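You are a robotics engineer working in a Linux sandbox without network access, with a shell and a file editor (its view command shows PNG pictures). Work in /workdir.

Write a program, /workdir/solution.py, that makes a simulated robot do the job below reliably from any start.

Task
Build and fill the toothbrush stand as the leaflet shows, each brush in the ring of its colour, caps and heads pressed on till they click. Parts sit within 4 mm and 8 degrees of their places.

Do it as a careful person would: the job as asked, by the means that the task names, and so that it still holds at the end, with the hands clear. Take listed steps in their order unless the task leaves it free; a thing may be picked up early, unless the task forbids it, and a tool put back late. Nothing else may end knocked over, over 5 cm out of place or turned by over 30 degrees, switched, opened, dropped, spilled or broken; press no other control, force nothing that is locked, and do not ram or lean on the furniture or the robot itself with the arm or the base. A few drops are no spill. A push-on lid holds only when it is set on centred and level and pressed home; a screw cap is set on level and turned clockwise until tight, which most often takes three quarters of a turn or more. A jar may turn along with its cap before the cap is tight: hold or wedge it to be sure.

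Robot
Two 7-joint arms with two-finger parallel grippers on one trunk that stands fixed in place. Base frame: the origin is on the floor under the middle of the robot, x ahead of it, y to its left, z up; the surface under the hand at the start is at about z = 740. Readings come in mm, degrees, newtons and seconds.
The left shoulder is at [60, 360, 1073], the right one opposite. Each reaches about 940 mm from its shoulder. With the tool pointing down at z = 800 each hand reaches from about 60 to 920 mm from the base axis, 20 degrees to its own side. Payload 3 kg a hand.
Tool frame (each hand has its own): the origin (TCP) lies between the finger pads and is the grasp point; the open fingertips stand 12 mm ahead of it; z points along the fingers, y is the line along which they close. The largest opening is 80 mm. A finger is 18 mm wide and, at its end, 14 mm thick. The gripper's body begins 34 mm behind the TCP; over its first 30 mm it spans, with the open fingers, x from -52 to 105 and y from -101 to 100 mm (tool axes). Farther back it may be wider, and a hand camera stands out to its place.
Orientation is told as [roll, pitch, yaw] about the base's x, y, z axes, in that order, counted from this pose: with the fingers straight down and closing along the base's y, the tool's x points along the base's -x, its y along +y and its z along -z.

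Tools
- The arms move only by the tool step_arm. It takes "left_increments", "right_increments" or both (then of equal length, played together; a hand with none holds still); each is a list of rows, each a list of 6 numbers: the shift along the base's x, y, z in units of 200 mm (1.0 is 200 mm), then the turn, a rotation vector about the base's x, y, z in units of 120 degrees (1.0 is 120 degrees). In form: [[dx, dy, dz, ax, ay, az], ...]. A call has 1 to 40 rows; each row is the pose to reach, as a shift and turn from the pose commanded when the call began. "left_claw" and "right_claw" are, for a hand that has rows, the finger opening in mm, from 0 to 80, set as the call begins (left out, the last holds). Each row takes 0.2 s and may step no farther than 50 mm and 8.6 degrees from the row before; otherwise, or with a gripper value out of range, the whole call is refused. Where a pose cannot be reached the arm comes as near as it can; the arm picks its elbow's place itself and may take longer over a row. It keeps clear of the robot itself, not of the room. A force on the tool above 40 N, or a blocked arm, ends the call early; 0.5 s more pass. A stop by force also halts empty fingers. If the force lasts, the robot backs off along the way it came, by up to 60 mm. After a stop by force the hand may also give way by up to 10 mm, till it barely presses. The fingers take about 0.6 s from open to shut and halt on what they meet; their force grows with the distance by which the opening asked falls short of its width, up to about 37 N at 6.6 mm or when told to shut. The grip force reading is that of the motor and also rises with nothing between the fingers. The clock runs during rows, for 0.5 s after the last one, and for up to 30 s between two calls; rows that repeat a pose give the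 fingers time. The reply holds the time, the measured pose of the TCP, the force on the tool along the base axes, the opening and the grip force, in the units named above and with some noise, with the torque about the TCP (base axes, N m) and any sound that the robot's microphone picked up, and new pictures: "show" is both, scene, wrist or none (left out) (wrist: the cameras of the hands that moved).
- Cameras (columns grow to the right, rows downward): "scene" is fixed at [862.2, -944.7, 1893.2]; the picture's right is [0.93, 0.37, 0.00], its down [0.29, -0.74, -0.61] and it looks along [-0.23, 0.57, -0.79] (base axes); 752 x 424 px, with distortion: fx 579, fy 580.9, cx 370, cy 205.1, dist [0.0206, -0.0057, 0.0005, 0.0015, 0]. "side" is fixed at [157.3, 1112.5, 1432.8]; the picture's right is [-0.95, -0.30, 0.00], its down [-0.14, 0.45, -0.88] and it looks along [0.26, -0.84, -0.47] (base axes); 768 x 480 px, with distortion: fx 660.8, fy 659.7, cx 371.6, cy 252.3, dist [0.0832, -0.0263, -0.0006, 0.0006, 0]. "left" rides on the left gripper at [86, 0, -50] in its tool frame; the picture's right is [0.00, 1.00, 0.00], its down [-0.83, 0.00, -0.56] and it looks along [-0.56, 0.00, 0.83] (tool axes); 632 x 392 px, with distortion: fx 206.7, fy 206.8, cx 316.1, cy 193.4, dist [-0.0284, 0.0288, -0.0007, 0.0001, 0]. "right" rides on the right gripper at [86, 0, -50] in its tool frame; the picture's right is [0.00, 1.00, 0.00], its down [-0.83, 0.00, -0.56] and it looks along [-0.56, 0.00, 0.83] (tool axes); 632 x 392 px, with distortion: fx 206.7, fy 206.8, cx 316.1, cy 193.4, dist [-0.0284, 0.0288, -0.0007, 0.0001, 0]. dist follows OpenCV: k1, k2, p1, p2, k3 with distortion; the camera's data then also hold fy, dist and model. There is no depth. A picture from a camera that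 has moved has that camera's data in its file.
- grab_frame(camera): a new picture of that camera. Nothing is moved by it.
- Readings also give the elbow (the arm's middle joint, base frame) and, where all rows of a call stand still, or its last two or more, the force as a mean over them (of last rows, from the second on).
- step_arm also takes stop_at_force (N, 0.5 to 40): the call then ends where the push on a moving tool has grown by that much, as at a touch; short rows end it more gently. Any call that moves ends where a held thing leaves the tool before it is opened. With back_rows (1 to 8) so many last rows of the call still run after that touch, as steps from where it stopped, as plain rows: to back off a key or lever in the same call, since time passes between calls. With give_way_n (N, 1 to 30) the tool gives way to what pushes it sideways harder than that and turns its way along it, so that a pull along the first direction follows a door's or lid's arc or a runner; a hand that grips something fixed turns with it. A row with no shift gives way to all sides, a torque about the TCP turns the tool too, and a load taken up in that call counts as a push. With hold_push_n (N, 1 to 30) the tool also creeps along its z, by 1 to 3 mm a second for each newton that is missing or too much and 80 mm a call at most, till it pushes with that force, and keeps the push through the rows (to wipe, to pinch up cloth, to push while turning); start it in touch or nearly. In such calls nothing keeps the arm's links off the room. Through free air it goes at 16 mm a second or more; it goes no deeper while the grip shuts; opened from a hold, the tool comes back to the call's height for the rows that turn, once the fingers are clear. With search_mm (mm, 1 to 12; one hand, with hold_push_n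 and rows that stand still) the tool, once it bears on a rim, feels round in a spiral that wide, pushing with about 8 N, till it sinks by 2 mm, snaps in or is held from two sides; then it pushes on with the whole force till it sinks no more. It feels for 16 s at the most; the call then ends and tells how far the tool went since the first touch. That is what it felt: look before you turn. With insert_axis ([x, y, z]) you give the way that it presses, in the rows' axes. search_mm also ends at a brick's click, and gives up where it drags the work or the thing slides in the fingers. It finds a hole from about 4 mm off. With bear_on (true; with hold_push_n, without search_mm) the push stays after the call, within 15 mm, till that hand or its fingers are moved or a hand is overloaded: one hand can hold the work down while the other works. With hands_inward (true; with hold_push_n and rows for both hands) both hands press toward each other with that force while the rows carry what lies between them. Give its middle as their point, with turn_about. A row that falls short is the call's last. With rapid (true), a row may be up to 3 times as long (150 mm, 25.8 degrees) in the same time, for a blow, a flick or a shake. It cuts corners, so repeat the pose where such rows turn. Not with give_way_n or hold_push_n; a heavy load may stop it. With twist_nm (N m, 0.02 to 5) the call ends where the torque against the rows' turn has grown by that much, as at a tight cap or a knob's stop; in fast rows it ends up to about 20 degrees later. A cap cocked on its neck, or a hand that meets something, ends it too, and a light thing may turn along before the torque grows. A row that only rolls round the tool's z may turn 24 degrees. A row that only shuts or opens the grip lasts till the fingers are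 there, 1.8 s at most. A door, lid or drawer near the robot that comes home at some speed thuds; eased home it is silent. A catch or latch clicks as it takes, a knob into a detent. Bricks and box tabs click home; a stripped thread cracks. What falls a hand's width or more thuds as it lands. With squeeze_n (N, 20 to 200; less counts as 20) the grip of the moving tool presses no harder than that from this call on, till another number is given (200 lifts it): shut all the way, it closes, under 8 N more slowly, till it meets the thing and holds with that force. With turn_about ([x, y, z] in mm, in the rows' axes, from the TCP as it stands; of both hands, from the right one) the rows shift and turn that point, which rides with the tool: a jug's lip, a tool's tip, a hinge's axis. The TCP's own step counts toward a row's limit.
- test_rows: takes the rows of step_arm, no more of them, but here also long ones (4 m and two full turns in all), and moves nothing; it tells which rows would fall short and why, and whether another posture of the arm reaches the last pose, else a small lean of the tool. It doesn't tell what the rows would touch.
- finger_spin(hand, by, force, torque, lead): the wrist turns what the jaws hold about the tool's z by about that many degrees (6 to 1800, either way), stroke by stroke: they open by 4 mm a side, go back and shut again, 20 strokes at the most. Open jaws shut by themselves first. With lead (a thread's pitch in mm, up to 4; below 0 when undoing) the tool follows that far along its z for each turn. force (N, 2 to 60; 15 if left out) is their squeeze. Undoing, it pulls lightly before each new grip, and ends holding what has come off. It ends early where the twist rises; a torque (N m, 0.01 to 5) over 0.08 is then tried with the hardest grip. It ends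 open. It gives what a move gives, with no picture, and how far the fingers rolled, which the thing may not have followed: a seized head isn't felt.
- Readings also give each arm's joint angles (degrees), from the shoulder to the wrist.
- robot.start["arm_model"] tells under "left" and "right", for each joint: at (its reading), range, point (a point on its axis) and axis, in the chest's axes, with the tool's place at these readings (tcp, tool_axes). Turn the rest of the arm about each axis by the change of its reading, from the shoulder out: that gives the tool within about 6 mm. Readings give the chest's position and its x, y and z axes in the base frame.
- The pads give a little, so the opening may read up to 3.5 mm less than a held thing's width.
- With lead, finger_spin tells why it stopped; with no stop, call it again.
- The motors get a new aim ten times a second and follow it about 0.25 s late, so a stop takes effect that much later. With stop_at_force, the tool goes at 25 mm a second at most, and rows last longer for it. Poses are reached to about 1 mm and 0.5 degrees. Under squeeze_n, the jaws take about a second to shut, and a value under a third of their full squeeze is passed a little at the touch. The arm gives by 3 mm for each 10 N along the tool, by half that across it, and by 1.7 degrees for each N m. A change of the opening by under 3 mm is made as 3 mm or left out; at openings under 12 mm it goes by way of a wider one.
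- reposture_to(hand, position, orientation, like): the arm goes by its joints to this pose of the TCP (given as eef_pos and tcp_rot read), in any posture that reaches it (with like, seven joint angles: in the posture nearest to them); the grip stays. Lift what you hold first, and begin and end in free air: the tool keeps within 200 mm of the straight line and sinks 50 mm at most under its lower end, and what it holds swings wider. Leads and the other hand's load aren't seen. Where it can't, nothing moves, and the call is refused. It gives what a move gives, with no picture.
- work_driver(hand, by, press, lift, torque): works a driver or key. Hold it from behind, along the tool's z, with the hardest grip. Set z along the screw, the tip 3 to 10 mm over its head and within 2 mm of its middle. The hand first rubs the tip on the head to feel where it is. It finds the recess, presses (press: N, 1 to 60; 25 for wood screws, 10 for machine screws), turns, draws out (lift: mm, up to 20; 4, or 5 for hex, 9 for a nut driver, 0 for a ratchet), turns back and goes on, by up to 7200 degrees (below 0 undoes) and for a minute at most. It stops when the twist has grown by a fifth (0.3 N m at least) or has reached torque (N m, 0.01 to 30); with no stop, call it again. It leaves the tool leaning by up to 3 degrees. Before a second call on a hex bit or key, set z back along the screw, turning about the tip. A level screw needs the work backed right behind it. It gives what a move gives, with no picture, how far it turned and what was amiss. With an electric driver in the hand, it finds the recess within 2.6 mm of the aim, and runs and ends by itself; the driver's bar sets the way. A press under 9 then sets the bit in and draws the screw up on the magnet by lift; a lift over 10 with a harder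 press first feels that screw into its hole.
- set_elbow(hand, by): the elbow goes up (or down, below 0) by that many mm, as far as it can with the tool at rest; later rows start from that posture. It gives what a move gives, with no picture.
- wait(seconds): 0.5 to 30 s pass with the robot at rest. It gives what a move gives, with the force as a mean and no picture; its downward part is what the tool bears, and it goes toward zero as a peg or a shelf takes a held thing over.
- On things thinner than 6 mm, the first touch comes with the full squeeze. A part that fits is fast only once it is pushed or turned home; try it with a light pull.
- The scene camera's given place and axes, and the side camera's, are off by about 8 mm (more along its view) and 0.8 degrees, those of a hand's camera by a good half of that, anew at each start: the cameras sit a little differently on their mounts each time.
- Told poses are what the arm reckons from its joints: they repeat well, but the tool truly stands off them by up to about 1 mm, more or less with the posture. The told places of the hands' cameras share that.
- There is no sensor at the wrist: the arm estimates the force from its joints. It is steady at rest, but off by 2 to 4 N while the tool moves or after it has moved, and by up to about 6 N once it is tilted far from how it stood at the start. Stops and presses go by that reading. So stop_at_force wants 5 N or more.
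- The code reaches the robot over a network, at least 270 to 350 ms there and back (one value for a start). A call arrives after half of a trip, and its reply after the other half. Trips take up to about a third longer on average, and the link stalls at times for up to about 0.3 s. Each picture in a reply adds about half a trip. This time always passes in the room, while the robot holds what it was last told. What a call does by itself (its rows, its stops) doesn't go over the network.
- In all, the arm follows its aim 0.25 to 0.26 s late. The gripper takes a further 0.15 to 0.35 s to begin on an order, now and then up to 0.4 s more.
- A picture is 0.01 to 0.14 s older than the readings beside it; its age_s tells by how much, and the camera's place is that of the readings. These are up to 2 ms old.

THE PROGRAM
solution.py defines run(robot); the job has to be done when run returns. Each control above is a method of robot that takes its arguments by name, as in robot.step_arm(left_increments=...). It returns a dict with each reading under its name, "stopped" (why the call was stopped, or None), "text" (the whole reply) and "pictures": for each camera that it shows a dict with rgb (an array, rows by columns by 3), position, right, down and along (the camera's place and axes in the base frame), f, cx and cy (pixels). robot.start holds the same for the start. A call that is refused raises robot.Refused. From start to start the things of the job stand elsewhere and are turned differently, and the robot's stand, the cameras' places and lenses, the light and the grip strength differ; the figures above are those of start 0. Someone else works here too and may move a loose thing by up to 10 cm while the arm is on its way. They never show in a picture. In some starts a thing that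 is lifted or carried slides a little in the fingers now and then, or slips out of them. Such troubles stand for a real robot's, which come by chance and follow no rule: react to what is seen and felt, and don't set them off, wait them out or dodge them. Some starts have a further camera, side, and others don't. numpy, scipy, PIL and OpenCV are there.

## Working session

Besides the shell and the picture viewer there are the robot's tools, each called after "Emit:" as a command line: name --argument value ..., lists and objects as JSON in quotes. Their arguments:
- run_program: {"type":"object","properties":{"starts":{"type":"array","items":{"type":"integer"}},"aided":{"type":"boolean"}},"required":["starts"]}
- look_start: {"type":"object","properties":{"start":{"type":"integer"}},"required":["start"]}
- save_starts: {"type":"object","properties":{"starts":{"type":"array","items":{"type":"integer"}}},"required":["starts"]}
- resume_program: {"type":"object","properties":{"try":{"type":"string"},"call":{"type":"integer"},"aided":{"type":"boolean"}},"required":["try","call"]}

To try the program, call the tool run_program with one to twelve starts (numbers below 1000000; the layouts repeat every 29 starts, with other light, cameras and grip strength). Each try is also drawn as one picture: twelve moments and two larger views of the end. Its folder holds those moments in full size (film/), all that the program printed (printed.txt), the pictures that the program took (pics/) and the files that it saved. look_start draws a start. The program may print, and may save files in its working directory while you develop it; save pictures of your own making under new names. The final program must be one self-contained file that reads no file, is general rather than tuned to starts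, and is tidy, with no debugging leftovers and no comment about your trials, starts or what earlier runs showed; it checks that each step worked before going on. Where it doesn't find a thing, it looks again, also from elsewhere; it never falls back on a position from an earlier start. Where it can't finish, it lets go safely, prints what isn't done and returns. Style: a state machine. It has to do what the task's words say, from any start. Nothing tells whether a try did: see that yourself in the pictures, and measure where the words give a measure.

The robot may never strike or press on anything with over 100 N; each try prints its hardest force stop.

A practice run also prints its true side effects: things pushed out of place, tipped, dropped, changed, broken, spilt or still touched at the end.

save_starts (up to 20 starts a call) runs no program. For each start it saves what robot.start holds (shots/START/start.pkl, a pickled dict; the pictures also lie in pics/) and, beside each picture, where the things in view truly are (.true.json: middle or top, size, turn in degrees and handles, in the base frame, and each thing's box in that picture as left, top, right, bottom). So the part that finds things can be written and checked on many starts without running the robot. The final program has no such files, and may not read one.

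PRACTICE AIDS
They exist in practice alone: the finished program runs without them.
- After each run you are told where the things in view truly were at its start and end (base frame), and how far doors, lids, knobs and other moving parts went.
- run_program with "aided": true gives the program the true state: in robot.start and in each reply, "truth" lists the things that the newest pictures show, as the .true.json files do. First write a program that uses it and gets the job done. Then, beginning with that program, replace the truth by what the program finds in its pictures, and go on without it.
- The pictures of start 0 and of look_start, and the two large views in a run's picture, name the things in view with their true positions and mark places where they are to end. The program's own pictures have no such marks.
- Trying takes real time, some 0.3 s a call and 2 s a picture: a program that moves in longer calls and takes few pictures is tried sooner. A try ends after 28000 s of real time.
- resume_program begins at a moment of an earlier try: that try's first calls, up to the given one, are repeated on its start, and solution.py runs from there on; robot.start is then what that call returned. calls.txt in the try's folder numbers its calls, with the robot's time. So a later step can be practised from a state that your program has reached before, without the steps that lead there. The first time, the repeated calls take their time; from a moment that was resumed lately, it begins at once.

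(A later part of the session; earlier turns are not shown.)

```bash
cd /workdir/w; sed -n 1,28p p/20_vision.py; cat p/30_search.py
```

```text
# ------------------------------------------------------------------------------- vision

FINGER_OUTLINE = (((0, 14.5), 9.5, (0, 14.5), -7), ((7, 16), -6, (11, 26.5), -22), ((11, 26.5), -22, (11, 26.5), -36))


def sample(image, pixels):
    """The image's values at pixels of any shape (..., 2)."""
    flat = pixels.reshape(-1, 2).astype(np.float32)
    rows = np.resize(flat, (len(flat) // 4096 + 1, 4096, 2)) if len(flat) > 4096 else flat[None]
    values = cv2.remap(image, rows, None, cv2.INTER_LINEAR)
    return values.reshape(-1, *image.shape[2:])[:len(flat)].reshape(*pixels.shape[:-1], *image.shape[2:])


def chroma(rgb):
    log = np.log(np.maximum(rgb, 0) + 12.0)
    return log[..., 0] - log[..., 1], log[..., 2] - log[..., 1], log.mean(-1)


def likeness(rgb):
    """For colours (..., 3), how likely each of the paints is, allowing for shade."""
    red, blue, light = (part[..., None] for part in chroma(rgb))
    paint_red, paint_blue, paint_light = (part.astype(np.float32) for part in chroma(RGB))
    spread = 0.06 + 0.13 * np.hypot(paint_red, paint_blue)
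    shade = light - paint_light
    misfit = ((red - paint_red) ** 2 + (blue - paint_blue) ** 2) / spread ** 2 \
        + (shade / np.where(shade < 0, np.float32(0.33), np.float32(0.22))) ** 2


def template(thing):
    """Groups of points on a thing and round it, each with its paint, from the thing's place in plan."""
    if thing.kind == 'leaflet':
        sheet = Pose((0, 0, TABLE), thing.solids[0].pose.R)
        return [(PAINT['white'], sheet.apply(grid(spaced(-205, 205, 20), [0], [7]))),
                (PAINT['table'], grid(spaced(-205, 205, 20), [-8], [TABLE]))] \
            + [(PAINT['white'], sheet.apply(grid([side * 202], [0], [7, 15, 30, 60]))) for side in (-1, 1)] \
            + [(PAINT['table'], grid([side * 220, side * 226], [0, 4], [TABLE])) for side in (-1, 1)]
    spread = thing.radius + 14
    plan = grid(*[np.linspace(-spread, spread, 91)] * 2, [0])
    found = []
    for way in ((0, 0, 1), (0.6, 0, 1), (-0.6, 0, 1), (0, 0.6, 1), (0, -0.6, 1)):
        eye = thing.centre + 3000 * np.array(way)
        rays = unit(thing.centre + plan - eye)
        depth, paint, _, owner = cast([thing], eye, rays)
        keep = owner == 0
        if not found:
            gap = cv2.distanceTransform((~keep).reshape(91, 91).astype(np.uint8), cv2.DIST_L2, 3).ravel()
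            keep = keep | ((gap * spread / 45 > 5) & (gap * spread / 45 < 14))
        found.append(np.c_[eye + rays * depth[:, None] - thing.pose.p * (1, 1, 0), paint][keep])
    found = np.vstack(found)
    found = found[np.random.default_rng(0).permutation(len(found))]
    groups = [(paint, found[found[:, 3] == paint, :3]) for paint in range(len(PAINTS)) if paint not in VAGUE]
    return [(paint, points[:40]) for paint, points in groups if len(points) > 12]


class Plan:
    """The views' paints laid out on level planes over a part of the table, less the known things."""

    def __init__(self, views, low, high, step, border=0.0, known=()):
        self.views, self.step, self.border = views, step, int(border / step) + 2
        self.weights = [view.usable * (1 - view.explained(list(known))) for view in views]
        self.low = np.array(low, float)
        self.shape = (np.subtract(high, low) / step).astype(int) + 1
        self.layers = {}

    def layer(self, z, paint):
        if (z, paint) not in self.layers:
            corner = np.r_[self.low - self.border * self.step, z]
            size = tuple(self.shape[::-1] + 2 * self.border)
            total = np.full((*size[::-1], 2), (0.1, 0.4), np.float32)
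            for view, weight in zip(self.views, self.weights):
                local = view.camera.R.T @ np.c_[(0, self.step, 0), (self.step, 0, 0), corner - view.eye]
                mapping = np.vstack([view.focal[:, None] * local[:2] + view.centre[:, None] * local[2], local[2]])
                if z < view.eye[2] - 30:
                    total += cv2.warpPerspective(np.dstack([view.paints[paint] * weight, weight]), mapping, size,
                                                 flags=cv2.INTER_LINEAR | cv2.WARP_INVERSE_MAP)
            self.layers[z, paint] = total[..., 0] / total[..., 1]
        return self.layers[z, paint]

    def scores(self, groups, yaw):
        """For each cell, how well the template fits there when turned by yaw."""
        product = np.ones(self.shape, np.float32)
        for paint, points in groups:
            total = np.zeros(self.shape, np.float32)
            cells = np.round((points @ turn('z', yaw).T)[:, :2] / self.step).astype(int) + self.border
            for (i, j), z in zip(cells, np.round(points[:, 2] / 5) * 5):
                total += self.layer(z, paint)[i:i + self.shape[0], j:j + self.shape[1]]
            product *= total / len(points)
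        return product ** (1 / len(groups))


class Table:
    """The table as the views show it: its near right and far left corner, and where it is bare."""

    def __init__(self, views, known=()):
        plan = Plan(views, (100, -900), (1300, 900), 5.0, known=known)
        bare = (plan.layer(TABLE, PAINT['table']) > 0.5).astype(np.uint8)
        bare = cv2.morphologyEx(cv2.morphologyEx(bare, cv2.MORPH_OPEN, np.ones((9, 9))), cv2.MORPH_CLOSE, np.ones((7, 7)))
        self.step, self.corner = plan.step, plan.low - plan.border * plan.step
        self.low, self.high = (self.corner + end(np.argwhere(bare), 0) * self.step for end in (np.min, np.max))
        self.rooms = cv2.distanceTransform(bare, cv2.DIST_L2, 5) * self.step

    def room(self, points):
        """How far the table is bare round each point."""
        return sample(self.rooms, ((points[:, :2] - self.corner) / self.step)[:, ::-1])


def candidates(views, thing, known, low, high, step, yaws, count):
    """The likeliest poses in a part of the table, for a thing at its present height and lean."""
    groups = template(thing)
    plan = Plan(views, low, high, step, max(length(points[:, :2]).max() for _, points in groups), known)
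    best, best_yaw = np.zeros(plan.shape, np.float32), np.zeros(plan.shape)
    for yaw in yaws:
        score = plan.scores(groups, yaw)
        best_yaw[score > best] = yaw
        best = np.maximum(best, score)
    size = 2 * int(10 / step) + 1
    cells = np.argwhere(best >= cv2.dilate(best, np.ones((size, size), np.uint8)))
    cells = cells[np.argsort(-best[tuple(cells.T)])[:count]]
    return [Pose((*(plan.low + cell * step), thing.pose.p[2]), turn('z', best_yaw[tuple(cell)]) @ thing.pose.R)
            for cell in cells]


def coverage(views, thing, scene):
    """The share of a thing's visible surface that shows the right paint, for its worst main paint."""
    paints, values = [], []
    for view in views:
        things = [thing] + [other for other in scene + view.load if other is not thing]
        ball = grid(*[np.linspace(-1, 1, 41)] * 2) * thing.radius
        points = thing.centre + ball @ view.camera.R[:, :2].T
        points = points[view.shows(points)]
        if len(points):
            _, paint, _, owner = cast(things, view.eye, unit(points - view.eye))
            column, row = np.round(view.project(points[owner == 0])).astype(int).T
            paints.append(paint[owner == 0])
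            values.append(view.paints[paints[-1], row, column] > 0.25)
    paints, values = np.concatenate(paints + [[]]), np.concatenate(values + [[]])
    plain = paints[~np.isin(paints, (*VAGUE, PAINT['pale']))]
    main = [paint for paint in np.unique(plain) if (plain == paint).mean() > 0.15]
    return min([values[paints == paint].mean() for paint in main], default=0.0)


def is_gone(view, thing, scene):
    """Whether a view has a near and open sight of a thing's place and does not show it there."""
    top = thing.pose.apply([(0, 0, thing.skeleton[:, 2].max())])
    if length(top[0] - view.eye) > 350 or view.shows(thing.points).mean() < 0.9:
        return False
    return cast(scene, view.eye, unit(top - view.eye))[3][0] == scene.index(thing) and coverage([view], thing, scene) < 0.1


def belief(views, thing, scene):
    """From 0 to 1, how well the views bear out that the thing is where its pose says."""
    return quality(views, thing, scene)[0] * min(1.0, coverage(views, thing, scene) / 0.7)


def fitted_belief(views, thing, others, freedom):
    """Fits a thing to the views. Gives its pose and the belief in it: none if it floats or lies inside another."""
    adjust(views, {thing: freedom}, others, (7, 4, 3, 2))
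    floats = min(thing.points[:, 2].min() - TABLE, thing.clearance(others)) > 6
    inside = any(other.distance(thing.centre[None])[0] < 2 for other in others)
    return 0.0 if floats or inside else belief(views, thing, others), thing.pose


def search(views, thing, scene, low, high, step=4.0, yaws=None, count=6, freedom=STANDING):
    """Looks for a thing between the corners low and high. Gives the best belief and its pose."""
    start, results = thing.pose, [(0.0, thing.pose)]
    others = [other for other in scene if other is not thing]
    if yaws is None:
        is_round = all(solid.is_round for solid in thing.solids) and (start.lean < 20 or start.lean > 160)
        yaws = [0] if is_round else spaced(0, 360, min(12.0, np.degrees(7 / thing.radius)))
    for pose in candidates(views, thing, others, low, high, step, yaws, count):
        thing.pose = pose
        results.append(fitted_belief(views, thing, others, freedom))
    thing.pose = start
    return max(results, key=lambda result: result[0])


def rest_poses(part):
    """The ways in which a part can come to rest, at the heights of the table, the base's top and the shelf's."""
    turns = {'shelf': [], 'board': [turn('y', 90), turn('x', 90)], 'handle': [turn('y', 90)], 'head': [turn('y', 90)]}
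    for axes in [np.eye(3)] + turns.get(part.kind, [turn('y', 90), turn('y', 180)]):
        for height in (0, 18, 76):
            yield Pose((0, 0, TABLE + height - (part.skeleton @ axes[2]).min()), axes)


def locate(views, part, scene, low, high, hints):
    """Looks for a part that may stand, lie or lean anyhow, first at the poses hinted. Gives the belief and its pose."""
    trial, others, results = copy.copy(part), [thing for thing in scene if thing is not part], []
    for trial.pose in hints:
        results.append(fitted_belief(views, trial, others, ASKEW))
    for trial.pose in rest_poses(part):
        results.append(search(views, trial, others, low, high, count=4, freedom=TUMBLED))
    share, pose = max(results, key=lambda result: result[0])
    for start, yaw in itertools.product([pose] + hints[:2], range(0, 360, 45)) if share < 0.7 else ():
        pivot = start.apply(part.middle if start.lean > 45 else (0, 0, 8))
        trial.pose = Pose(pivot, from_vector(18 * turn('z', yaw)[:, 0])) * start.shifted(-pivot)
        results.append(fitted_belief(views, trial, others, LEANING))
    return max(results, key=lambda result: result[0])


def orient(views, part, scene):
    """Settles which end of a located part is which, how it is spun round its axis and what bears it."""
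    def evidence(pose):
        part.pose = pose
        matched = np.concatenate([Edges(view, part, scene).matched() for view in views])
        return matched.sum() - 0.5 * (~matched).sum(), len(matched)

    def merit(pose):
        score, count = evidence(pose)
        return score + count * (0.03 * pose.R[2, 2] + min(0, coverage(views, part, scene) - 0.6))

    ends = []
    for part.pose in (part.pose, part.pose * Pose((0, 0, part.skeleton[:, 2].max()), turn('y', 180))):
        adjust(views, {part: ASKEW}, scene, (3, 2, 1.5))
        ends.append(part.pose)
    pose = max(ends, key=merit)
    if part.kind in ('handle', 'head'):
        pose = max((pose * Pose(R=turn('z', spin)) for spin in range(0, 360, 8)), key=evidence)
    part.pose = pose
    adjust(views, {part: (1, 1, 1, 2, 2, 6)}, scene, (3, 2, 1.5), frame=pose)
    if part.points[:, 2].min() < TABLE + 2:
        part.pose = part.pose.raised(TABLE - part.points[:, 2].min())
        part.height = TABLE if part.pose.lean < 5 else None
        part.level()


def as_one(group):
    """One rigid thing made of things that stand together, in the frame of the first."""
    anchor = group[0].pose.inverse()
    return Thing(group[0].kind, group[0].pose,
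                 solids=[solid.moved(anchor * member.pose) for member in group for solid in member.solids])


def search_group(views, group, scene, low, high):
    """Looks for things that stand together. Gives the belief and the first one's pose."""
    whole = as_one(group)
    whole.pose = Pose(whole.pose.p)
    yaws = spaced(-135, -45, 1.2) if whole.kind == 'leaflet' else None
    return search(views, whole, [thing for thing in scene if thing not in group], low, high, yaws=yaws)


def expected_groups():
    """The things of the job, in the groups in which they are laid out."""
    def at(kind, x=0, y=0, z=0, colour='white'):
        return Thing(kind, upright(x, y, TABLE + z), colour)

    places = (-75, -25, 25, 75)
    groups = [[at('base')], [at('rest'), at('shelf', z=17)], [at('holder'), at('board', -30, 0, 5), at('board', 30, 0, 5)],
              [at('leaflet')], [at('rack')] + [at(kind, x, y, 6, 'unknown') for kind, y in (('handle', 20), ('head', -29))
                                               for x in places]]
    groups += [[at(kind)] for kind in ('cup', 'cup', 'dispenser', 'timer', 'cap', 'cap')]
    for group in groups:
        for thing in group:
            thing.group = group
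    return groups


def assign_colours(views, things, scene):
    """Gives four handles, or four heads, the four colours in the way that the views show best."""
    votes = np.zeros((len(things), len(COLOURS)))
    for view, (index, thing) in itertools.product(views, enumerate(things)):
        band = next(solid for solid in thing.solids if solid.paint == PAINT[thing.colour])
        points = thing.pose.apply(grid([-4, 0, 4], [-4, 0, 4], np.linspace(band.z0, band.z1, 9)))
        points = points[view.shows(points)]
        if len(points):
            _, paint, _, owner = cast(scene, view.eye, unit(points - view.eye))
            pixels = view.project(points[(owner == scene.index(thing)) & (paint == band.paint)])
            column, row = np.round(pixels).astype(int).T
            votes[index] += [view.paints[PAINT[colour], row, column].sum() for colour in COLOURS]
    shares = votes / (votes.sum(1, keepdims=True) + 1)
    order = max(itertools.permutations(range(len(COLOURS))), key=lambda o: shares[np.arange(len(o)), o].sum())
    for thing, index in zip(things, order):
        thing.colour, thing.solids = COLOURS[index], model(thing.kind, COLOURS[index])
```

```bash
cd /workdir/w; cat p/40_arm.py p/50_plan.py
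```

```text
# --------------------------------------------------------------------------------- arms

FINGERS_DOWN = np.diag([-1.0, 1.0, -1.0])
FINGER_TIP, FINGER_HALF_WIDTH = 12.4, 9.0
CAMERA_PLACE, CAMERA_WAY = np.array([86.0, 0.0, -50.0]), np.array([-0.56, 0.0, 0.83])
UPPER_ARM, FOREARM, FOREARM_BEND, WRIST_OFFSET, WRIST_BACK = 326.6, 392.8, 12.1, 88.0, 207.0
MOST_SLANT, CLEARANCE = 64, 20
Posture = collections.namedtuple('Posture', 'spare inner twist bend roll heading')


class Slipped(Exception):
    """The held part has left the fingers."""


class Blocked(Exception):
    """The arm did not get where it was sent."""


def stance(yaw, tilt=0.0, skew=0.0):
    """The tool's axes: heading yaw, tilted about its closing line (camera up) and skewed across it."""
    return turn('z', yaw) @ turn('y', tilt) @ turn('x', skew) @ FINGERS_DOWN


def heading(tool):
    return np.degrees(np.arctan2(-tool.R[0, 1], tool.R[1, 1]))


@functools.cache
def hand_body():
    return Thing('hand', Pose(), solids=[
        box(-50, -34, 23, 101, 'grey'), box(-100, -50, 31, 101, 'grey'), box(-82, -46, 11, 16, 'dark', -41),
        box(-12, 12, 12, 12, 'dark', 97, z=-67, R=turn('y', -34)), box(-30, 30, 6, 6, 'dark', 58, z=-84, R=turn('y', 67)),
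        box(-113, -100, 45, 45, 'grey'), rod(-310, -113, 90, 90, 'grey')])


@functools.cache
def hand_fingers(opening):
    half = opening / 2
    return Thing('fingers', Pose(), solids=[solid for side in (-1, 1) for solid in (
        box(-7, FINGER_TIP, FINGER_HALF_WIDTH, 7, 'dark', y=side * (half + 7)),
        box(-10, 10, FINGER_HALF_WIDTH, 3.6, 'grey', y=side * (half + 16.7), z=-14.5, R=turn('x', side * 34)),
        box(-34, -22, 10, 7.5, 'grey', y=side * (half + 18.7)))])


def hand_gaps(tool, opening, things):
    """How far the hand's body and its fingers stay from the things and the table."""
    gaps = []
    for piece in (hand_body(), hand_fingers(round(opening))):
        piece.pose = tool
        gaps.append(min(piece.clearance(things), piece.points[:, 2].min() - TABLE))
    return gaps


class Arm:
    def __init__(self, robot, name):
        self.robot, self.name, self.side = robot, name, 1 if name == 'left' else -1
        joints = robot.start['arm_model'][name]
        chest = Pose(robot.start['chest position'], np.transpose(robot.start['chest axes']))
        self.shoulder = chest.apply(joints['point'][1])
        self.roll_range = sorted(np.multiply(joints['range'][6], -np.sign(joints['axis'][0][2])))
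        self.lens, self.part, self.in_hand, self.held_width, self.heard_click = Lens(), None, None, 0.0, False
        self.home = Pose((540, self.side * 740, 1060), stance(self.side * 30))
        self.read(robot.start)
        self.aim, self.first_joints = self.pose, list(map(float, self.joints))

    def read(self, reply):
        angles = reply[f'{self.name}_tcp_rot']
        self.pose = Pose(reply[f'{self.name}_eef_pos'], turn('xyz', angles) @ FINGERS_DOWN)
        self.opening, self.stopped = reply[f'{self.name}_width'], reply.get('stopped')
        self.joints = reply[f'{self.name}_joint angles']
        self.heard_click |= 'snap' in str(reply.get('heard'))
        if self.part:
            self.part.pose = self.pose * self.in_hand

    def hold(self, part):
        self.part, self.in_hand, self.held_width = part, self.pose.inverse() * part.pose, self.opening
        self.heard_click, part.origin = False, part.pose

    def posture(self, tool):
        """How the arm holds a pose with its elbow up: the reach to spare, the wrist's distance from the
        shoulder in plan, the three wrist joints' angles, and the tool's heading counted on from the last."""
        along = tool.R[:, 2]
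        flange = tool.p - WRIST_BACK * along - self.shoulder
        forearm = flange
        for _ in range(3):
            crank = forearm - (forearm @ along) * along
            crank /= math.hypot(*crank) + 1e-9
            x, y, z = flange - WRIST_OFFSET * crank
            span, bearing = math.hypot(x, y, z), math.atan2(y, x)
            closing = min(1.0, (span ** 2 + FOREARM ** 2 - UPPER_ARM ** 2) / (2 * span * FOREARM))
            pitch = math.acos(closing) - math.asin(z / span) + math.radians(FOREARM_BEND)
            forearm = np.array([math.cos(pitch) * math.cos(bearing), math.cos(pitch) * math.sin(bearing), -math.sin(pitch)])
        sideways = np.array([-math.sin(bearing), math.cos(bearing), 0])
        twist, bend = np.degrees(np.arccos(np.clip([np.linalg.det([crank, along, sideways]), forearm @ along], -1, 1)))
        middle = sum(self.roll_range) / 2
        roll = wrap(math.degrees(math.atan2(*-(crank @ tool.R)[1::-1])) - middle) + middle
        counted = math.degrees(bearing) + roll
        return Posture(UPPER_ARM + FOREARM - span, math.hypot(x, y), twist, bend, roll, counted + wrap(heading(tool) - counted))

    def strain(self, tool):
        """A cost for how near a pose, and the way up from it, come to the arm's limits."""
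        low, high = self.posture(tool), self.posture(tool.raised(120))
        spare, folded = sorted((low.spare, high.spare))
        roll_spare = min(low.roll - self.roll_range[0], self.roll_range[1] - low.roll)
        if spare < 5 or folded > 490 or roll_spare < 9 or low.inner < 130 or low.twist > 125 or low.bend < 10:
            return np.inf
        return max(0, 45 - spare) / 12 + max(0, folded - 460) / 15 + max(0, 25 - roll_spare) / 10 \
            + max(0, 60 - roll_spare) * max(0, 420 - low.inner) / 1200 + max(0, 235 - low.inner) / 30 \
            + max(0, low.twist - 70) / 20 + max(0, 25 - low.bend) / 8 + max(0, 145 - tool.lean) / 10

    def between(self, start, goal, step, angle):
        """Poses from start to goal, turning the way that the last joint allows."""
        swing = self.posture(goal).heading - self.posture(start).heading
        if abs(wrap(swing)) < 8:
            swing = wrap(swing)
        rest = to_vector(turn('z', -swing) @ goal.R @ start.R.T)
        count = max(1, int(np.ceil(max(length(goal.p - start.p) / step, np.hypot(swing, length(rest)) / angle))))
        return [Pose(start.p + share * (goal.p - start.p), turn('z', share * swing) @ from_vector(share * rest) @ start.R)
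                for share in np.arange(1, count + 1) / count]

    def through(self, goals, step, angle):
        return [self.between(start, goal, step, angle) for start, goal in zip([self.pose] + goals, goals)]

    def rows(self, poses):
        """Poses as rows of step_arm; the turns are counted on beyond half a circle."""
        rows, last = [], np.zeros(3)
        for pose in poses:
            vector = to_vector(pose.R @ self.pose.R.T)
            last = min((vector, vector - 360 * unit(vector)), key=lambda option: length(option - last))
            rows.append([*map(float, (pose.p - self.pose.p) / 200), *map(float, last / 120)])
        return rows

    def can_follow(self, goals):
        """Asks the robot whether the tool can go through these poses in turn."""
        poses = sum(self.through(goals, 400, 60), [])
        try:
            reply = self.robot.test_rows(**{f'{self.name}_increments': self.rows(poses)})
        except self.robot.Refused:
            return True
        return not any('fall short' in key and value for key, value in reply.items())

    def call(self, poses, look=False, claw=None, **options):
        """One call of step_arm. Gives its reply, with a View under 'view' if asked to look."""
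        if claw is not None:
            options[f'{self.name}_claw'] = float(claw)
        reply = dict(self.robot.step_arm(**{f'{self.name}_increments': self.rows(poses)}, **options,
                                         show='wrist' if look else 'none'))
        self.read(reply)
        self.aim = self.pose if self.stopped else poses[-1]
        if self.part and (self.opening < 0.5 * self.held_width or 'left the tool' in (self.stopped or '')):
            self.part = None
            raise Slipped
        if look:
            reply['view'] = View(reply['pictures'][self.name], self.pose, self.opening, self.lens, self.part)
        return reply

    def move(self, *goals, step=None, look=False, claw=None):
        """Goes through free air by way of these poses. Gives a View from the last if asked."""
        legs = self.through(list(goals), step or (32 if self.part else 46), 7.8)
        poses = [pose for leg in legs for pose in leg + leg[-1:]][:None if look else -1]
        while poses:
            turned = np.cumsum([length(to_vector(b.R @ a.R.T)) for a, b in zip([self.pose] + poses, poses)])
            count = min(40, int((turned < 170).sum()))
            reply = self.call(poses[:count], look and count >= len(poses), claw)
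            if self.stopped or length(self.pose.p - self.aim.p) > 12:
                self.aim = self.pose
                raise Blocked
            poses = self.between(self.pose, poses[count], 46, 7.8) + poses[count + 1:] if poses[count:] else []
            claw = None
        return reply.get('view')

    def feel(self, goal, force, step):
        """Goes towards a pose in short steps and stops at a touch. A push that it does not feel is taken back."""
        while True:
            poses = self.between(self.pose, goal, step, 2.0)
            self.call(poses[:40], stop_at_force=force)
            if self.stopped or len(poses) <= 40 or length(self.pose.p - self.aim.p) > 4:
                break
        if length(self.aim.p - self.pose.p) > 1.5:
            self.call([self.pose.shifted(self.pose.p - self.aim.p)])
            self.aim = self.pose

    def grip(self, opening, look=False):
        if opening > self.opening:
            self.part = None
        return self.call([self.pose] * 2, look, opening).get('view')

    def raise_elbow(self):
        """Brings the elbow back up if it has swung out to the side."""
        if abs(self.joints[2]) > 35:
            self.read(self.robot.set_elbow(hand=self.name, by=300))
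            self.aim = self.pose

    @property
    def is_twisted(self):
        return abs(self.joints[2]) > 65

    def untwist(self):
        """At its home, brings the arm back to the kind of posture that it began with."""
        self.raise_elbow()
        if self.is_twisted:
            with contextlib.suppress(self.robot.Refused):
                self.read(self.robot.reposture_to(hand=self.name, position=self.home.p.tolist(), like=self.first_joints,
                                                  orientation=[0.0, 0.0, float(heading(self.home))]))
                self.aim = self.pose

    def look(self):
        return self.call([self.pose], look=True)['view']

    def route(self, goal, things, opening=None):
        """Up, across and down to a pose: as low as keeps the hand and its load clear of the things."""
        others = [thing for thing in things if thing is not self.part]
        opening, best = max(self.opening, opening or 0), (-np.inf, None)
        for pull, height in itertools.product((0, 120), np.arange(min(self.pose.p[2], goal.p[2]), 1130, 20)):
            start, end = (pose.raised(max(0, height - pose.p[2])) for pose in (self.pose, goal))
            way = [start] + [pose.shifted((-pull, 0, 0)) for pose in (start, end) if pull] + [end]
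            least = np.inf
            for tool in (tool for a, b in zip(way, way[1:]) for tool in [a] + self.between(a, b, 25, 12)):
                least = min(least, self.gap(tool, opening, others))
                if least < best[0]:
                    break
            if least > best[0]:
                best = least, way + [goal]
            if least > CLEARANCE:
                break
        way = [self.pose] + (self.late_rise(*best[1][:2], others) + best[1][1:] if self.part else best[1])
        return [b for a, b in zip(way, way[1:]) if b is goal or length(b.p - a.p) + length(to_vector(b.R @ a.R.T)) > 1]

    def late_rise(self, start, end, things):
        """The first poses of a way across from start to end, lowered while nothing is under the load."""
        line, best = [start] + self.between(start, end, 25, 12), (0, [start])
        for drop in np.arange(20, start.p[2] - self.pose.p[2], 20):
            clear = list(itertools.takewhile(lambda tool: self.gap(tool.raised(-drop), self.opening, things) > CLEARANCE, line))
            if len(clear) > 3 and drop * (len(clear) - 2) > best[0]:
                best = drop * (len(clear) - 2), [start.raised(-drop), clear[-2].raised(-drop), clear[-2]]
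        return best[1]

    def gap(self, tool, opening, things):
        """How far the hand and its load would stay from the things and the table."""
        gaps = hand_gaps(tool, opening, things)
        if self.part:
            load = copy.copy(self.part)
            load.pose = tool * self.in_hand
            gaps += [load.clearance(things), load.points[:, 2].min() - TABLE]
        return min(gaps)

    def viewpoints(self, point, distance, best_tilt, things):
        """Free poses from which the camera has a point in the middle of its picture, the easiest first."""
        found = []
        for yaw, tilt in itertools.product(range(-180, 180, 20), (20, 5, -12)):
            axes = stance(yaw, tilt)
            tool = Pose(point - axes @ (CAMERA_PLACE + distance * CAMERA_WAY), axes)
            cost = self.strain(tool) + abs(tilt - best_tilt) / (30 if best_tilt > 0 else 12)
            if cost < 4 and self.gap(tool, 80, things) > CLEARANCE:
                found.append((cost + abs(self.posture(tool).heading - self.posture(self.pose).heading) / 300, tool))
        return [tool for _, tool in sorted(found, key=lambda entry: entry[0])]


# ----------------------------------------------------------------------------- planning

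Handling = collections.namedtuple('Handling', 'tip widths entry symmetry clicks holds lean')
Grip = collections.namedtuple('Grip', 'pose width cost')
End = collections.namedtuple('End', 'pose spin cost')
ANY_WAY = range(-180, 180, 10)
SIDEWAYS = [yaw for yaw in ANY_WAY if 40 <= abs(yaw) <= 140]
OFF_THE_BUTTON = [yaw for yaw in ANY_WAY if 50 <= yaw <= 130 or -140 <= yaw <= -40]
# tip: the fingertips' height on the part; widths: the part's width for each heading of the tool on it;
# entry: how far over its seat it first meets its counterpart; symmetry: turns that look alike;
# holds: where along it it is taken when it lies; lean: how slantwise it may be let go and still stand.
HANDLING = {
    'board': Handling(40, {0: 44, 180: 44, 90: 10, -90: 10}, 10, (0, 180), False, (32, 45), 3),
    'shelf': Handling(0, {0: 44, 180: 44}, 20, (0,), False, (), 0),
    'cap': Handling(3, dict.fromkeys(ANY_WAY, 20), 10, ANY_WAY, True, (7, 10), 27),
    'handle': Handling(86, dict.fromkeys(OFF_THE_BUTTON, 26), 68, (0,), False, (50, 65, 85, 35), 3),
    'head': Handling(24, dict.fromkeys(SIDEWAYS, 12), 16, (0,), True, (12, 28, 38), 5),
    'timer': Handling(50, dict.fromkeys(ANY_WAY, 24), 10, ANY_WAY, False, (60, 8), 5),
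    'dispenser': Handling(76, dict.fromkeys(ANY_WAY, 31), 10, ANY_WAY, False, (45, 65, 86, 25), 5),
    'cup': Handling(50, dict.fromkeys(ANY_WAY, 47), 9, ANY_WAY, False, (40, 55, 20), 10)}
TILTS, SHELF_TILTS = range(-28, 50, 7), range(-14, 36, 7)
TOPPLED = 30
FAR_REACH = 785
STOPOVER_COST, MOST_COST = 6, 40


class Transfer:
    """One way to take a part somewhere: the arm, its grip and the end, which is either
    the part's seat, turned by spin, or (with no spin) a spot on the table."""

    def __init__(self, arm, part, grip, end, cost):
        self.arm, self.part, self.grip, self.end, self.cost = arm, part, grip, end, cost
        self.opening = grip.width + (12 if part.kind in ('handle', 'shelf') else 20)

    @property
    def to_seat(self):
        return self.end.spin is not None


def finger_drop(axes):
    """How far the fingers' lowest corner lies under the TCP."""
    return (FINGER_TIP, FINGER_HALF_WIDTH) @ np.abs(axes[2, [2, 0]])


def standing_grips(part, rough=False):
    """The tool's possible poses on a part that stands. The shelf may be taken off its middle and,
    for a rough move that does not end in its seat, askew."""
    handling, grips = HANDLING[part.kind], []
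    tip = max(handling.tip, TABLE + 2.8 - part.pose.p[2])
    tilts, skews, offsets = TILTS, (0,), (0,)
    if part.kind == 'shelf':
        tilts, offsets = SHELF_TILTS, (0, -30, 30, -75, 75)
        skews = (0, -7, 7, -13, 13) if rough and part.pose.p[2] > TABLE + 10 else (0,)
    for (yaw, width), tilt, skew, offset in itertools.product(handling.widths.items(), tilts, skews, offsets):
        axes = stance(yaw, tilt, skew)
        cost = abs(tilt) / 7 + max(0, -tilt) / 20 + (8 + abs(skew) / 2 if skew else 0) + abs(offset) / 12
        if part.kind == 'board' and width < 44:
            cost += 5
        if part.kind in ('handle', 'head'):
            cost += abs(yaw - 90) / 200 if yaw > 0 else 1.2 if handling.clicks else 3
        grips.append(Grip(Pose((offset, 0, tip + finger_drop(axes)), axes), width, cost))
    return grips


def fallen_grips(part, hinge):
    """The tool's possible poses on a fallen part, with the fingers closing along hinge."""
    handling, grips = HANDLING[part.kind], []
    across = hinge @ part.pose.R
    width = handling.widths[90] if abs(across[0]) > abs(across[1]) else max(handling.widths.values())
    yaw = np.degrees(np.arctan2(-hinge[0], hinge[1]))
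    for flip, tilt, height in itertools.product((0, 180), range(-33, 50, 3), handling.holds):
        axes, point = stance(yaw + flip, tilt), part.pose.apply((0, 0, height))
        back = max(0, TABLE + 2.8 + finger_drop(axes) - point[2]) / -axes[2, 2]
        tool = Pose(point - back * axes[:, 2], axes)
        if hand_gaps(tool, 80, [part])[0] > 0.5:
            grips.append(Grip(part.pose.inverse() * tool, width, max(0, back - 10) + handling.holds.index(height) / 3))
    return grips


def seat_ends(seat, kind):
    return [End(seat * Pose(R=turn('z', spin)), spin, 0) for spin in HANDLING[kind].symmetry]


def crowding(tool, opening, things):
    """A cost for how near the hand comes to other things."""
    body, fingers = hand_gaps(tool, opening, things)
    return np.inf if body < 3 or fingers < 1.5 else max(0, 16 - body) / 4 + max(0, 7 - fingers) / 2


def transfers(arms, part, grips, ends, scene):
    """The ways to take a part to one of the ends, the best first."""
    others, queue, known = [thing for thing in scene if thing is not part], [], {}

    def remembered(function, subject, tool, *more):
        key = (subject, *np.round(tool.p), *np.round(tool.R.ravel(), 2) + 0.0)
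        if key not in known:
            known[key] = function(tool, *more)
        return known[key]

    for arm, grip in itertools.product(arms, grips):
        pick = part.pose * grip.pose
        cost, start = grip.cost + arm.strain(pick) + max(0, -arm.side * pick.p[1]) / 300, arm.posture(pick).heading
        for end in ends if cost < MOST_COST else ():
            place = end.pose * grip.pose
            if place.R[2, 2] < -np.cos(np.radians(MOST_SLANT)):
                strain, swing = remembered(lambda tool: (arm.strain(tool), arm.posture(tool).heading), arm, place)
                total = cost + end.cost + strain + abs(swing - start) / 400 + abs(swing) / 900
                if total < MOST_COST:
                    queue.append((total, len(queue), False, Transfer(arm, part, grip, end, total)))
    heapq.heapify(queue)
    while queue:
        _, number, checked, way = heapq.heappop(queue)
        if checked:
            yield way
            continue
        for tool in (part.pose * way.grip.pose, way.end.pose * way.grip.pose):
            if way.cost < MOST_COST:
                way.cost += remembered(crowding, way.opening, tool, way.opening, others)
        if way.cost < MOST_COST:
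            heapq.heappush(queue, (way.cost, number, True, way))


def best(*streams, count):
    """The cheapest transfers out of several ordered streams."""
    return list(itertools.islice(heapq.merge(*streams, key=lambda way: way.cost), count))


def free_spots(part, arms, scene, table):
    """Places on bare table with room round them, the handiest first."""
    others = [thing for thing in scene if thing is not part]
    places = grid(*(np.arange(low, high, 30) for low, high in zip(table.low, table.high)), [TABLE])
    room = np.min([table.room(places)] + [thing.distance(places + UP * z) for thing in others for z in (5, 50)], 0)
    reach = np.array([length((places - arm.shoulder)[:, :2]) for arm in arms])
    cost = np.maximum(0, 120 - room) / 15 + np.maximum(0, reach.max(0) - 680) / 25 \
        + np.maximum(0, 380 - reach.min(0)) / 25 + length((places - part.pose.p)[:, :2]) / 250
    chosen = []
    for index in np.argsort(cost):
        if room[index] > 50 and len(chosen) < 12 and all(length(places[index] - other) > 70 for other in chosen):
            chosen.append(places[index])
    return chosen


def spot_ends(part, place, scene, table, axes=np.eye(3), hover=7.0):
    """Ends at a place on the table for a part with these axes, turned each way that leaves it room.
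    They hover a little, as the fingers may touch down first."""
    ends, trial = [], copy.copy(part)
    for yaw in range(-180, 180, 30):
        trial.pose = Pose(place, turn('z', yaw) @ axes)
        trial.pose = trial.pose.raised(TABLE + hover - trial.points[:, 2].min())
        if table.room(trial.points).min() > 10 and trial.clearance([t for t in scene if t is not part]) > 20:
            ends.append(End(trial.pose, None, 0))
    return ends


def stopovers(arms, part, seat, scene, table):
    """Ways to stand a part on the table so that it can be taken on to its seat from there."""
    found, others = [], [thing for thing in scene if thing is not part]
    is_round = len(HANDLING[part.kind].symmetry) > 2
    for place in free_spots(part, arms, scene, table):
        ends, parked = spot_ends(part, place, scene, table), copy.copy(part)
        for group in [ends] if is_round and ends else [[end] for end in ends]:
            parked.pose = upright(*place, group[0].pose.yaw)
            for onward in best(transfers(arms, parked, standing_grips(parked), seat_ends(seat, part.kind), others), count=1):
                for way in best(transfers(arms, part, standing_grips(part, True), group, scene), count=2):
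                    way.cost += onward.cost + STOPOVER_COST
                    found.append(way)
        if len(found) >= 10:
            break
    return found


def rightings(arms, part, scene, table):
    """Ways to stand a fallen part up on the table. One that is upside down is first laid on its side;
    one that lies where the hand cannot turn it is first laid elsewhere."""
    lean, slack = part.pose.lean, HANDLING[part.kind].lean
    if lean > 180 - TOPPLED:
        hinges = [turn('z', yaw) @ part.pose.R[:, 0] for yaw in (90, 0)]
        turns = [(hinge, angle, 0) for hinge in hinges for angle in (-90, 90)] + [(hinge, 0, 18) for hinge in hinges]
    else:
        hinge = unit(np.cross(part.pose.R[:, 2], UP))
        turns = [(hinge, lean - share * slack, 3 * share) for share in (0, 0.6, 1)] + [(hinge, lean - 90, 18)]
    ways, places = [], [place for place in free_spots(part, arms, scene, table) if length(place - part.centre) > 60][:5]
    for hinge, angle, cost in turns:
        ends = [end._replace(cost=cost + rank / 3) for rank, place in enumerate(places)
                for end in spot_ends(part, place, scene, table, from_vector(hinge * angle) @ part.pose.R, 0)]
        ways += best(transfers(arms, part, fallen_grips(part, hinge), ends, scene), count=25)
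    return ways


def drawings(arms, base, scene):
    """Ways to draw the base a little towards the nearer arm by a knob, if its shelf would be out of reach."""
    gap = min(((arm.shoulder - base.pose.apply((0, 40, 0))) * (1, 1, 0) for arm in arms), key=length)
    if length(gap) < FAR_REACH:
        return []
    moved, ends = copy.copy(base), []
    for angle in (0, -20, 20, -40, 40):
        moved.pose = base.pose.shifted(turn('z', angle) @ unit(gap) * 40)
        if moved.clearance([thing for thing in scene if thing is not base]) > 8:
            ends.append(End(moved.pose, None, abs(angle) / 8))
    grips = [Grip(Pose((x, -36, 20.5 + finger_drop(stance(yaw, tilt))), stance(yaw, tilt)), 45, abs(tilt) / 3)
             for x, yaw, tilt in itertools.product((-96, 96), ANY_WAY, (0, -7, 7))]
    return best(transfers(arms, base, grips, ends, scene), count=20)


def ways_to_seat(arms, parts, seat, scene, table):
    """Transfers that bring one of the parts to the seat, or at least a step nearer to it."""
    standing = [part for part in parts if part.pose.lean < TOPPLED]
    ways = best(*(transfers(arms, part, standing_grips(part), seat_ends(seat, part.kind), scene) for part in standing),
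                count=30)
    if not ways or ways[0].cost > 10:
        ways += [way for part in standing for way in stopovers(arms, part, seat, scene, table)]
    return ways or [way for part in parts if part not in standing for way in rightings(arms, part, scene, table)]
```

```bash
cd /workdir/w; sed -n 1,330p p/60_job.py
```

```text
# ---------------------------------------------------------------------------------- job

Step = collections.namedtuple('Step', 'kind colour place')
# The leaflet's steps in their order, each with the place of the part's foot on the base.
STEPS = ([Step('board', 'white', (x, 40, 8)) for x in (-122, 122)] + [Step('shelf', 'white', (0, 40, 66))]
         + [Step('cap', 'white', (x, 40, 76)) for x in (-122, 122)]
         + [Step(kind, colour, (x, 40, z)) for kind, z in (('handle', 8), ('head', 120)) for colour, x in RINGS.items()]
         + [Step('timer', 'white', (28, -36, 8)), Step('dispenser', 'white', (-28, -36, 8))]
         + [Step('cup', 'white', (x, -36, 18)) for x in (-96, 96)])
RESTS_ON = {'shelf': 'board', 'cap': 'board', 'handle': 'shelf', 'head': 'handle'}
# Rounds of places to look over the table from: x, y, heading and tilt for the left hand.
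OUTLOOKS = (((470, 480, 0, 20), (560, 340, 60, 15), (620, 330, 0, 5), (560, 220, -70, 15), (400, 130, 0, 20)),
            ((420, 560, -40, 15), (660, 480, -30, 0), (640, 100, 20, 0), (380, 60, 50, 20)))
OUTLOOK_HEIGHT = 1090
# Beliefs from which a thing counts as found, and as worth a nearer look.
SURE, LEAD = 0.45, 0.25
MOST_TRIES, MOST_MISSES = 14, 4


class GiveUp(Exception):
    """The present step cannot be done."""


class Job:
    """The state machine: each state is a method that gives the next state."""

    def __init__(self, robot):
        self.robot = robot
        self.arms = [Arm(robot, name) for name in ('left', 'right')]
        self.unseen = expected_groups()
        self.base = self.unseen[0][0]
        self.scene, self.walls, self.table, self.views = [], [], None, []
        self.placed, self.clicked, self.lost, self.doubted, self.setbacks = {}, set(), [], [], []
        self.arm, self.step, self.way, self.part, self.trails = self.arms[0], None, None, None, {}
        self.rounds = self.tries = self.misses = self.slides = self.inspections = 0
        self.calibrated = self.giving_up = False

    def run(self):
        state = self.survey
        while state:
            try:
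                state = state()
            except Slipped:
                state = self.slipped
            except (Blocked, self.robot.Refused):
                state = self.back_off
            except GiveUp:
                state = self.give_up

    # ------------------------------------------------------------------- moving

    @property
    def obstacles(self):
        return self.scene + self.walls

    def count_try(self):
        self.tries += 1
        if self.tries > MOST_TRIES:
            raise GiveUp

    def go(self, goal, look=False, claw=None):
        return self.arm.move(*self.arm.route(goal, self.obstacles, claw), look=look, claw=claw)

    def park(self):
        self.go(self.arm.home)
        self.arm.untwist()

    def use(self, arm):
        """Changes to that arm, after taking the other out of its way."""
        if arm is not self.arm:
            self.park()
            self.arm = arm

    # ------------------------------------------------------------------ looking

    def look_over_table(self):
        """Views of the whole table, from both hands."""
        views, outlooks = [], OUTLOOKS[self.rounds % len(OUTLOOKS)]
        self.rounds += 1
        for arm in self.arms:
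            arm.move(arm.pose.raised(max(0, OUTLOOK_HEIGHT - arm.pose.p[2])), claw=None if arm.part else 80)
        self.arms[1].move(self.arms[1].home)
        for arm in self.arms:
            for x, y, yaw, tilt in outlooks:
                arm.raise_elbow()
                with contextlib.suppress(Blocked):
                    views.append(arm.move(Pose((x, arm.side * y, OUTLOOK_HEIGHT), stance(arm.side * yaw, tilt)), look=True))
            arm.move(arm.home)
            arm.untwist()
        return views

    def look_round(self, point, distance, tilts):
        """Views of a point from headings well apart, with about these tilts of the tool."""
        arm, views = self.arm, []
        for tilt in tilts:
            arm.raise_elbow()
            tools = [tool for tool in arm.viewpoints(point, distance, tilt, self.obstacles)
                     if all(abs(wrap(heading(tool) - heading(view.tool))) > 65 for view in views)]
            for tool in tools[:8]:
                if arm.can_follow(arm.route(tool, self.obstacles, 80)):
                    views.append(self.go(tool, look=True, claw=None if arm.part else 80))
                    break
        return views

    def look_at(self, thing, distance, tilts):
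        """Views of a thing from the hand that is better placed for it."""
        if not self.arm.part:
            self.use(min(self.arms, key=lambda arm: length(thing.centre - arm.shoulder) - 80 * (arm is self.arm)))
        return self.look_round(thing.centre, distance, tilts)

    def calibrate(self, groups):
        wholes = [as_one(group) for group in groups]
        adjust(self.views, dict.fromkeys(wholes, STANDING), wholes, (7, 5, 4, 3, 2, 1.5), calibrate=True)
        for group, whole in zip(groups, wholes):
            group[0].carry_to(whole.pose)

    def track(self, views, thing, freedom=None, reaches=(5, 3, 2, 1.5)):
        """Refits a thing that should be near its known pose, and tells whether it may be there."""
        start = thing.pose
        if freedom is None:
            freedom = ASKEW if thing.height is None else CLOSE_UP
            thing.level()
        adjust(views, {thing: freedom}, self.scene, reaches)
        share, count = quality(views, thing, self.scene)
        seen = share >= 0.4 or share >= 0.25 and coverage(views, thing, self.scene) > 0.8
        if not seen or count < 12:
            thing.pose = start
        return seen or count < 12

    def track_stand(self):
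        """Refits the base and what the present part goes on to. Tells whether the base is still there."""
        for anchor in (thing for thing in self.base.group if thing.kind in ('base', 'shelf')):
            start = anchor.pose
            if quality(self.views, anchor, self.scene)[1] < 80:
                continue
            if self.track(self.views, anchor, STAND) or self.track(self.views, anchor, STANDING, (20, 12, 8, 5, 3, 2)):
                pose, anchor.pose = anchor.pose, start
                for thing in self.base.group:
                    if thing is anchor or thing.height > anchor.height:
                        thing.pose = pose * start.inverse() * thing.pose
            elif anchor is self.base:
                self.lost.append(anchor)
                return False
        for guide in self.guides():
            if guide.kind != 'shelf' and quality(self.views, guide, self.scene)[1] > 20:
                self.track(self.views, guide, GUIDED)
        return True

    def notice_moves(self):
        """Counts as lost, once each, the loose parts that the last view should show and does not."""
        for thing in self.scene:
            if thing.kind in HANDLING and len(thing.group) == 1 and thing not in (self.part, *self.lost, *self.doubted):
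                if is_gone(self.views[-1], thing, self.scene):
                    self.lost.append(thing)
                    self.doubted.append(thing)

    def admit(self, group):
        """Takes a group of things that has been seen for the first time into the scene."""
        self.unseen.remove(group)
        self.scene += [thing for thing in group if thing not in self.scene]
        for kind in ('handle', 'head') if group[0].kind == 'rack' else ():
            assign_colours(self.views, [thing for thing in group if thing.kind == kind], self.scene)

    def seek(self, reach, least):
        """Looks in the views for the first lost thing, that far round its last place. Gives the belief
        in what it finds, and moves the thing there if that is at least so high."""
        thing = self.lost[0]
        group, is_part = thing.group, thing.kind in HANDLING

        def window(middle):
            return np.clip([middle[:2] - reach, middle[:2] + reach], self.table.low - 30, self.table.high + 30)

        if len(group) > 1 and group is not self.base.group or not is_part:
            share, pose = search_group(self.views, group, self.scene, *window(group[0].pose.p))
            if share > (SURE if is_part else least):
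                group[0].carry_to(pose)
            if not is_part or belief(self.views, thing, self.scene) > 0.6:
                return share
        hints = [thing.pose, thing.origin] if thing.origin else [thing.pose]
        if thing in self.spare_parts():
            hints += [self.seat().raised(height) for height in (0, 5, HANDLING[thing.kind].entry)]
        share, pose = locate(self.views, thing, self.scene, *window(thing.centre), hints)
        if share > least:
            thing.join([])
            thing.pose, thing.height = pose, None
        return share

    # -------------------------------------------------------- the present step

    def spare_parts(self):
        """The parts that the present step could use."""
        return [thing for thing in self.scene if self.step and (thing.kind, thing.colour) == self.step[:2]
                and thing not in self.placed.values()]

    def guides(self):
        """The placed parts that the present part goes on to."""
        kind, _, (x, _, _) = self.step
        return [part for step, part in self.placed.items() if step.kind == RESTS_ON.get(kind)
                and ('shelf' in (kind, step.kind) or step.place[0] == x)]

    def seat(self):
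        """The pose in which the present step's part is to end."""
        seat, guides = self.base.pose * Pose(self.step.place), self.guides()
        if not guides:
            return seat
        if self.step.kind == 'handle':
            points = guides[0].pose.apply([(self.step.place[0], 0, 10)])
        else:
            points = np.array([guide.pose.apply((0, 0, guide.solids[-1 if guide.kind == 'board' else -2].z1))
                               for guide in guides])
        yaw = seat.yaw
        if len(points) == 2:
            yaw += wrap(np.degrees(np.arctan2(*(points[1] - points[0])[1::-1])) - yaw, 180)
        rise = np.mean([guide.pose.p[2] - guide.height for guide in guides])
        return upright(*points.mean(0)[:2], TABLE + self.step.place[2] + rise, yaw)

    def in_seat(self, part, height=0.0):
        """Whether a part stands in the present step's seat, or no more than height over it."""
        error, symmetry = self.seat().inverse() * part.pose, HANDLING[part.kind].symmetry
        turned = 0 if symmetry is ANY_WAY else min(abs(wrap(error.yaw - spin)) for spin in symmetry)
        return length(error.p - np.clip(error.p[2], 0, height) * UP) < 3.2 and error.lean < 6 and turned < 5

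    def target(self):
        end = self.way.end
        return self.seat() * Pose(R=turn('z', end.spin)) if self.way.to_seat else end.pose

    @property
    def entry(self):
        return HANDLING[self.part.kind].entry if self.way.to_seat else 0

    @property
    def clicks(self):
        return HANDLING[self.part.kind].clicks and self.way.to_seat

    def tool_for(self, height):
        """The tool's pose that has the held part at this height over its target."""
        return self.target().raised(height) * self.arm.in_hand.inverse()

    def height(self):
        return self.part.pose.p[2] - self.target().p[2]

    def headroom(self, tool):
        """How far the tool has to rise for the fingers to be over the part."""
        return self.part.points[:, 2].max() - tool.p[2] + finger_drop(tool.R) + 2

    # ------------------------------------------------- states: finding the things

    def survey(self):
        self.views += self.look_over_table()
        return self.identify

    def identify(self):
        """Finds the things in the survey's views: first large ones, which calibrate the cameras."""
        self.table = Table(self.views)
        low, high = self.table.low + 20, self.table.high - 20
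        self.walls = [Thing('wall', upright(high[0] + 80, 0, TABLE), solids=[box(0, 700, 50, 900, 'grey')])]
        if self.base not in self.scene:
            for group in self.unseen[:3]:
                group[0].carry_to(search_group(self.views, group, self.scene, low, high)[1])
            self.calibrate(self.unseen[:3])
        for group in list(self.unseen):
            share, pose = search_group(self.views, group, self.scene, low, high)
            group[0].carry_to(pose)
            if share > SURE:
                self.admit(group)
        self.table = Table(self.views, self.scene)
        if self.unseen and self.rounds < len(OUTLOOKS):
            return self.survey
        if self.base not in self.scene:
            raise GiveUp
        return self.refine

    def refine(self):
        """Calibrates both cameras on near views of the base."""
        for arm in self.arms[::-1]:
            self.use(arm)
            self.views += self.look_round(self.base.pose.p, 230, (20, 20, 20, 20))
        self.calibrate([thing.group for thing in self.scene if thing is thing.group[0] and thing.kind != 'leaflet'])
        self.calibrated = True
        self.lost = [group[0] for group in self.unseen if group[0].kind != 'leaflet']
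        self.scene += [member for thing in self.lost for member in thing.group]
        return self.draw_near

    def draw_near(self):
        """Slides the base nearer if it lies at the very end of the arms' reach."""
        for way in drawings(self.arms, self.base, self.obstacles):
            arm, tool = way.arm, self.base.pose * way.grip.pose
            self.use(arm)
            if arm.can_follow(arm.route(tool.raised(50), self.obstacles) + [tool, way.end.pose * way.grip.pose]):
                if self.track([self.go(tool.raised(50), True, way.opening)], self.base, STAND):
                    arm.feel(self.base.pose * way.grip.pose, 10, 3.0)
                    arm.grip(0)
                    if abs(arm.opening - way.grip.width) < 5:
                        arm.feel(arm.pose.shifted((way.end.pose.p - self.base.pose.p) * (1, 1, 0)), 20, 2.5)
                    arm.grip(way.opening)
                    arm.move(arm.pose.raised(60))
                self.lost.insert(0, self.base)
                break
        return self.next_step

    def find(self):
        """Looks for a lost thing round the place where it was last thought to be."""
        thing = self.lost[0]
        self.count_try()
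        self.views = self.look_at(thing, 320, (20, 5, 20))
        if thing.kind in HANDLING:
            self.trails.setdefault(thing, thing.pose)
            return self.examine if self.seek(230, LEAD) > LEAD else self.scan
        if self.seek(160, SURE) <= SURE:
            return self.scan
        if self.lost.pop(0).group in self.unseen:
            self.admit(thing.group)
        return self.next_step

    def scan(self):
        """Looks for a lost thing on the whole table."""
        self.views = self.look_over_table()
        self.seek(2000, 0.1)
        return self.find

    def examine(self):
        """Looks closely at a part from all round, to see how it stands or lies."""
        part = self.lost[0]
        self.views = self.look_at(part, 200, (5, -12, 20, -12))
        share = self.seek(50 + part.radius, LEAD)
        if share > LEAD and part.height is None:
            orient(self.views, part, self.scene)
            share = belief(self.views, part, self.scene)
```

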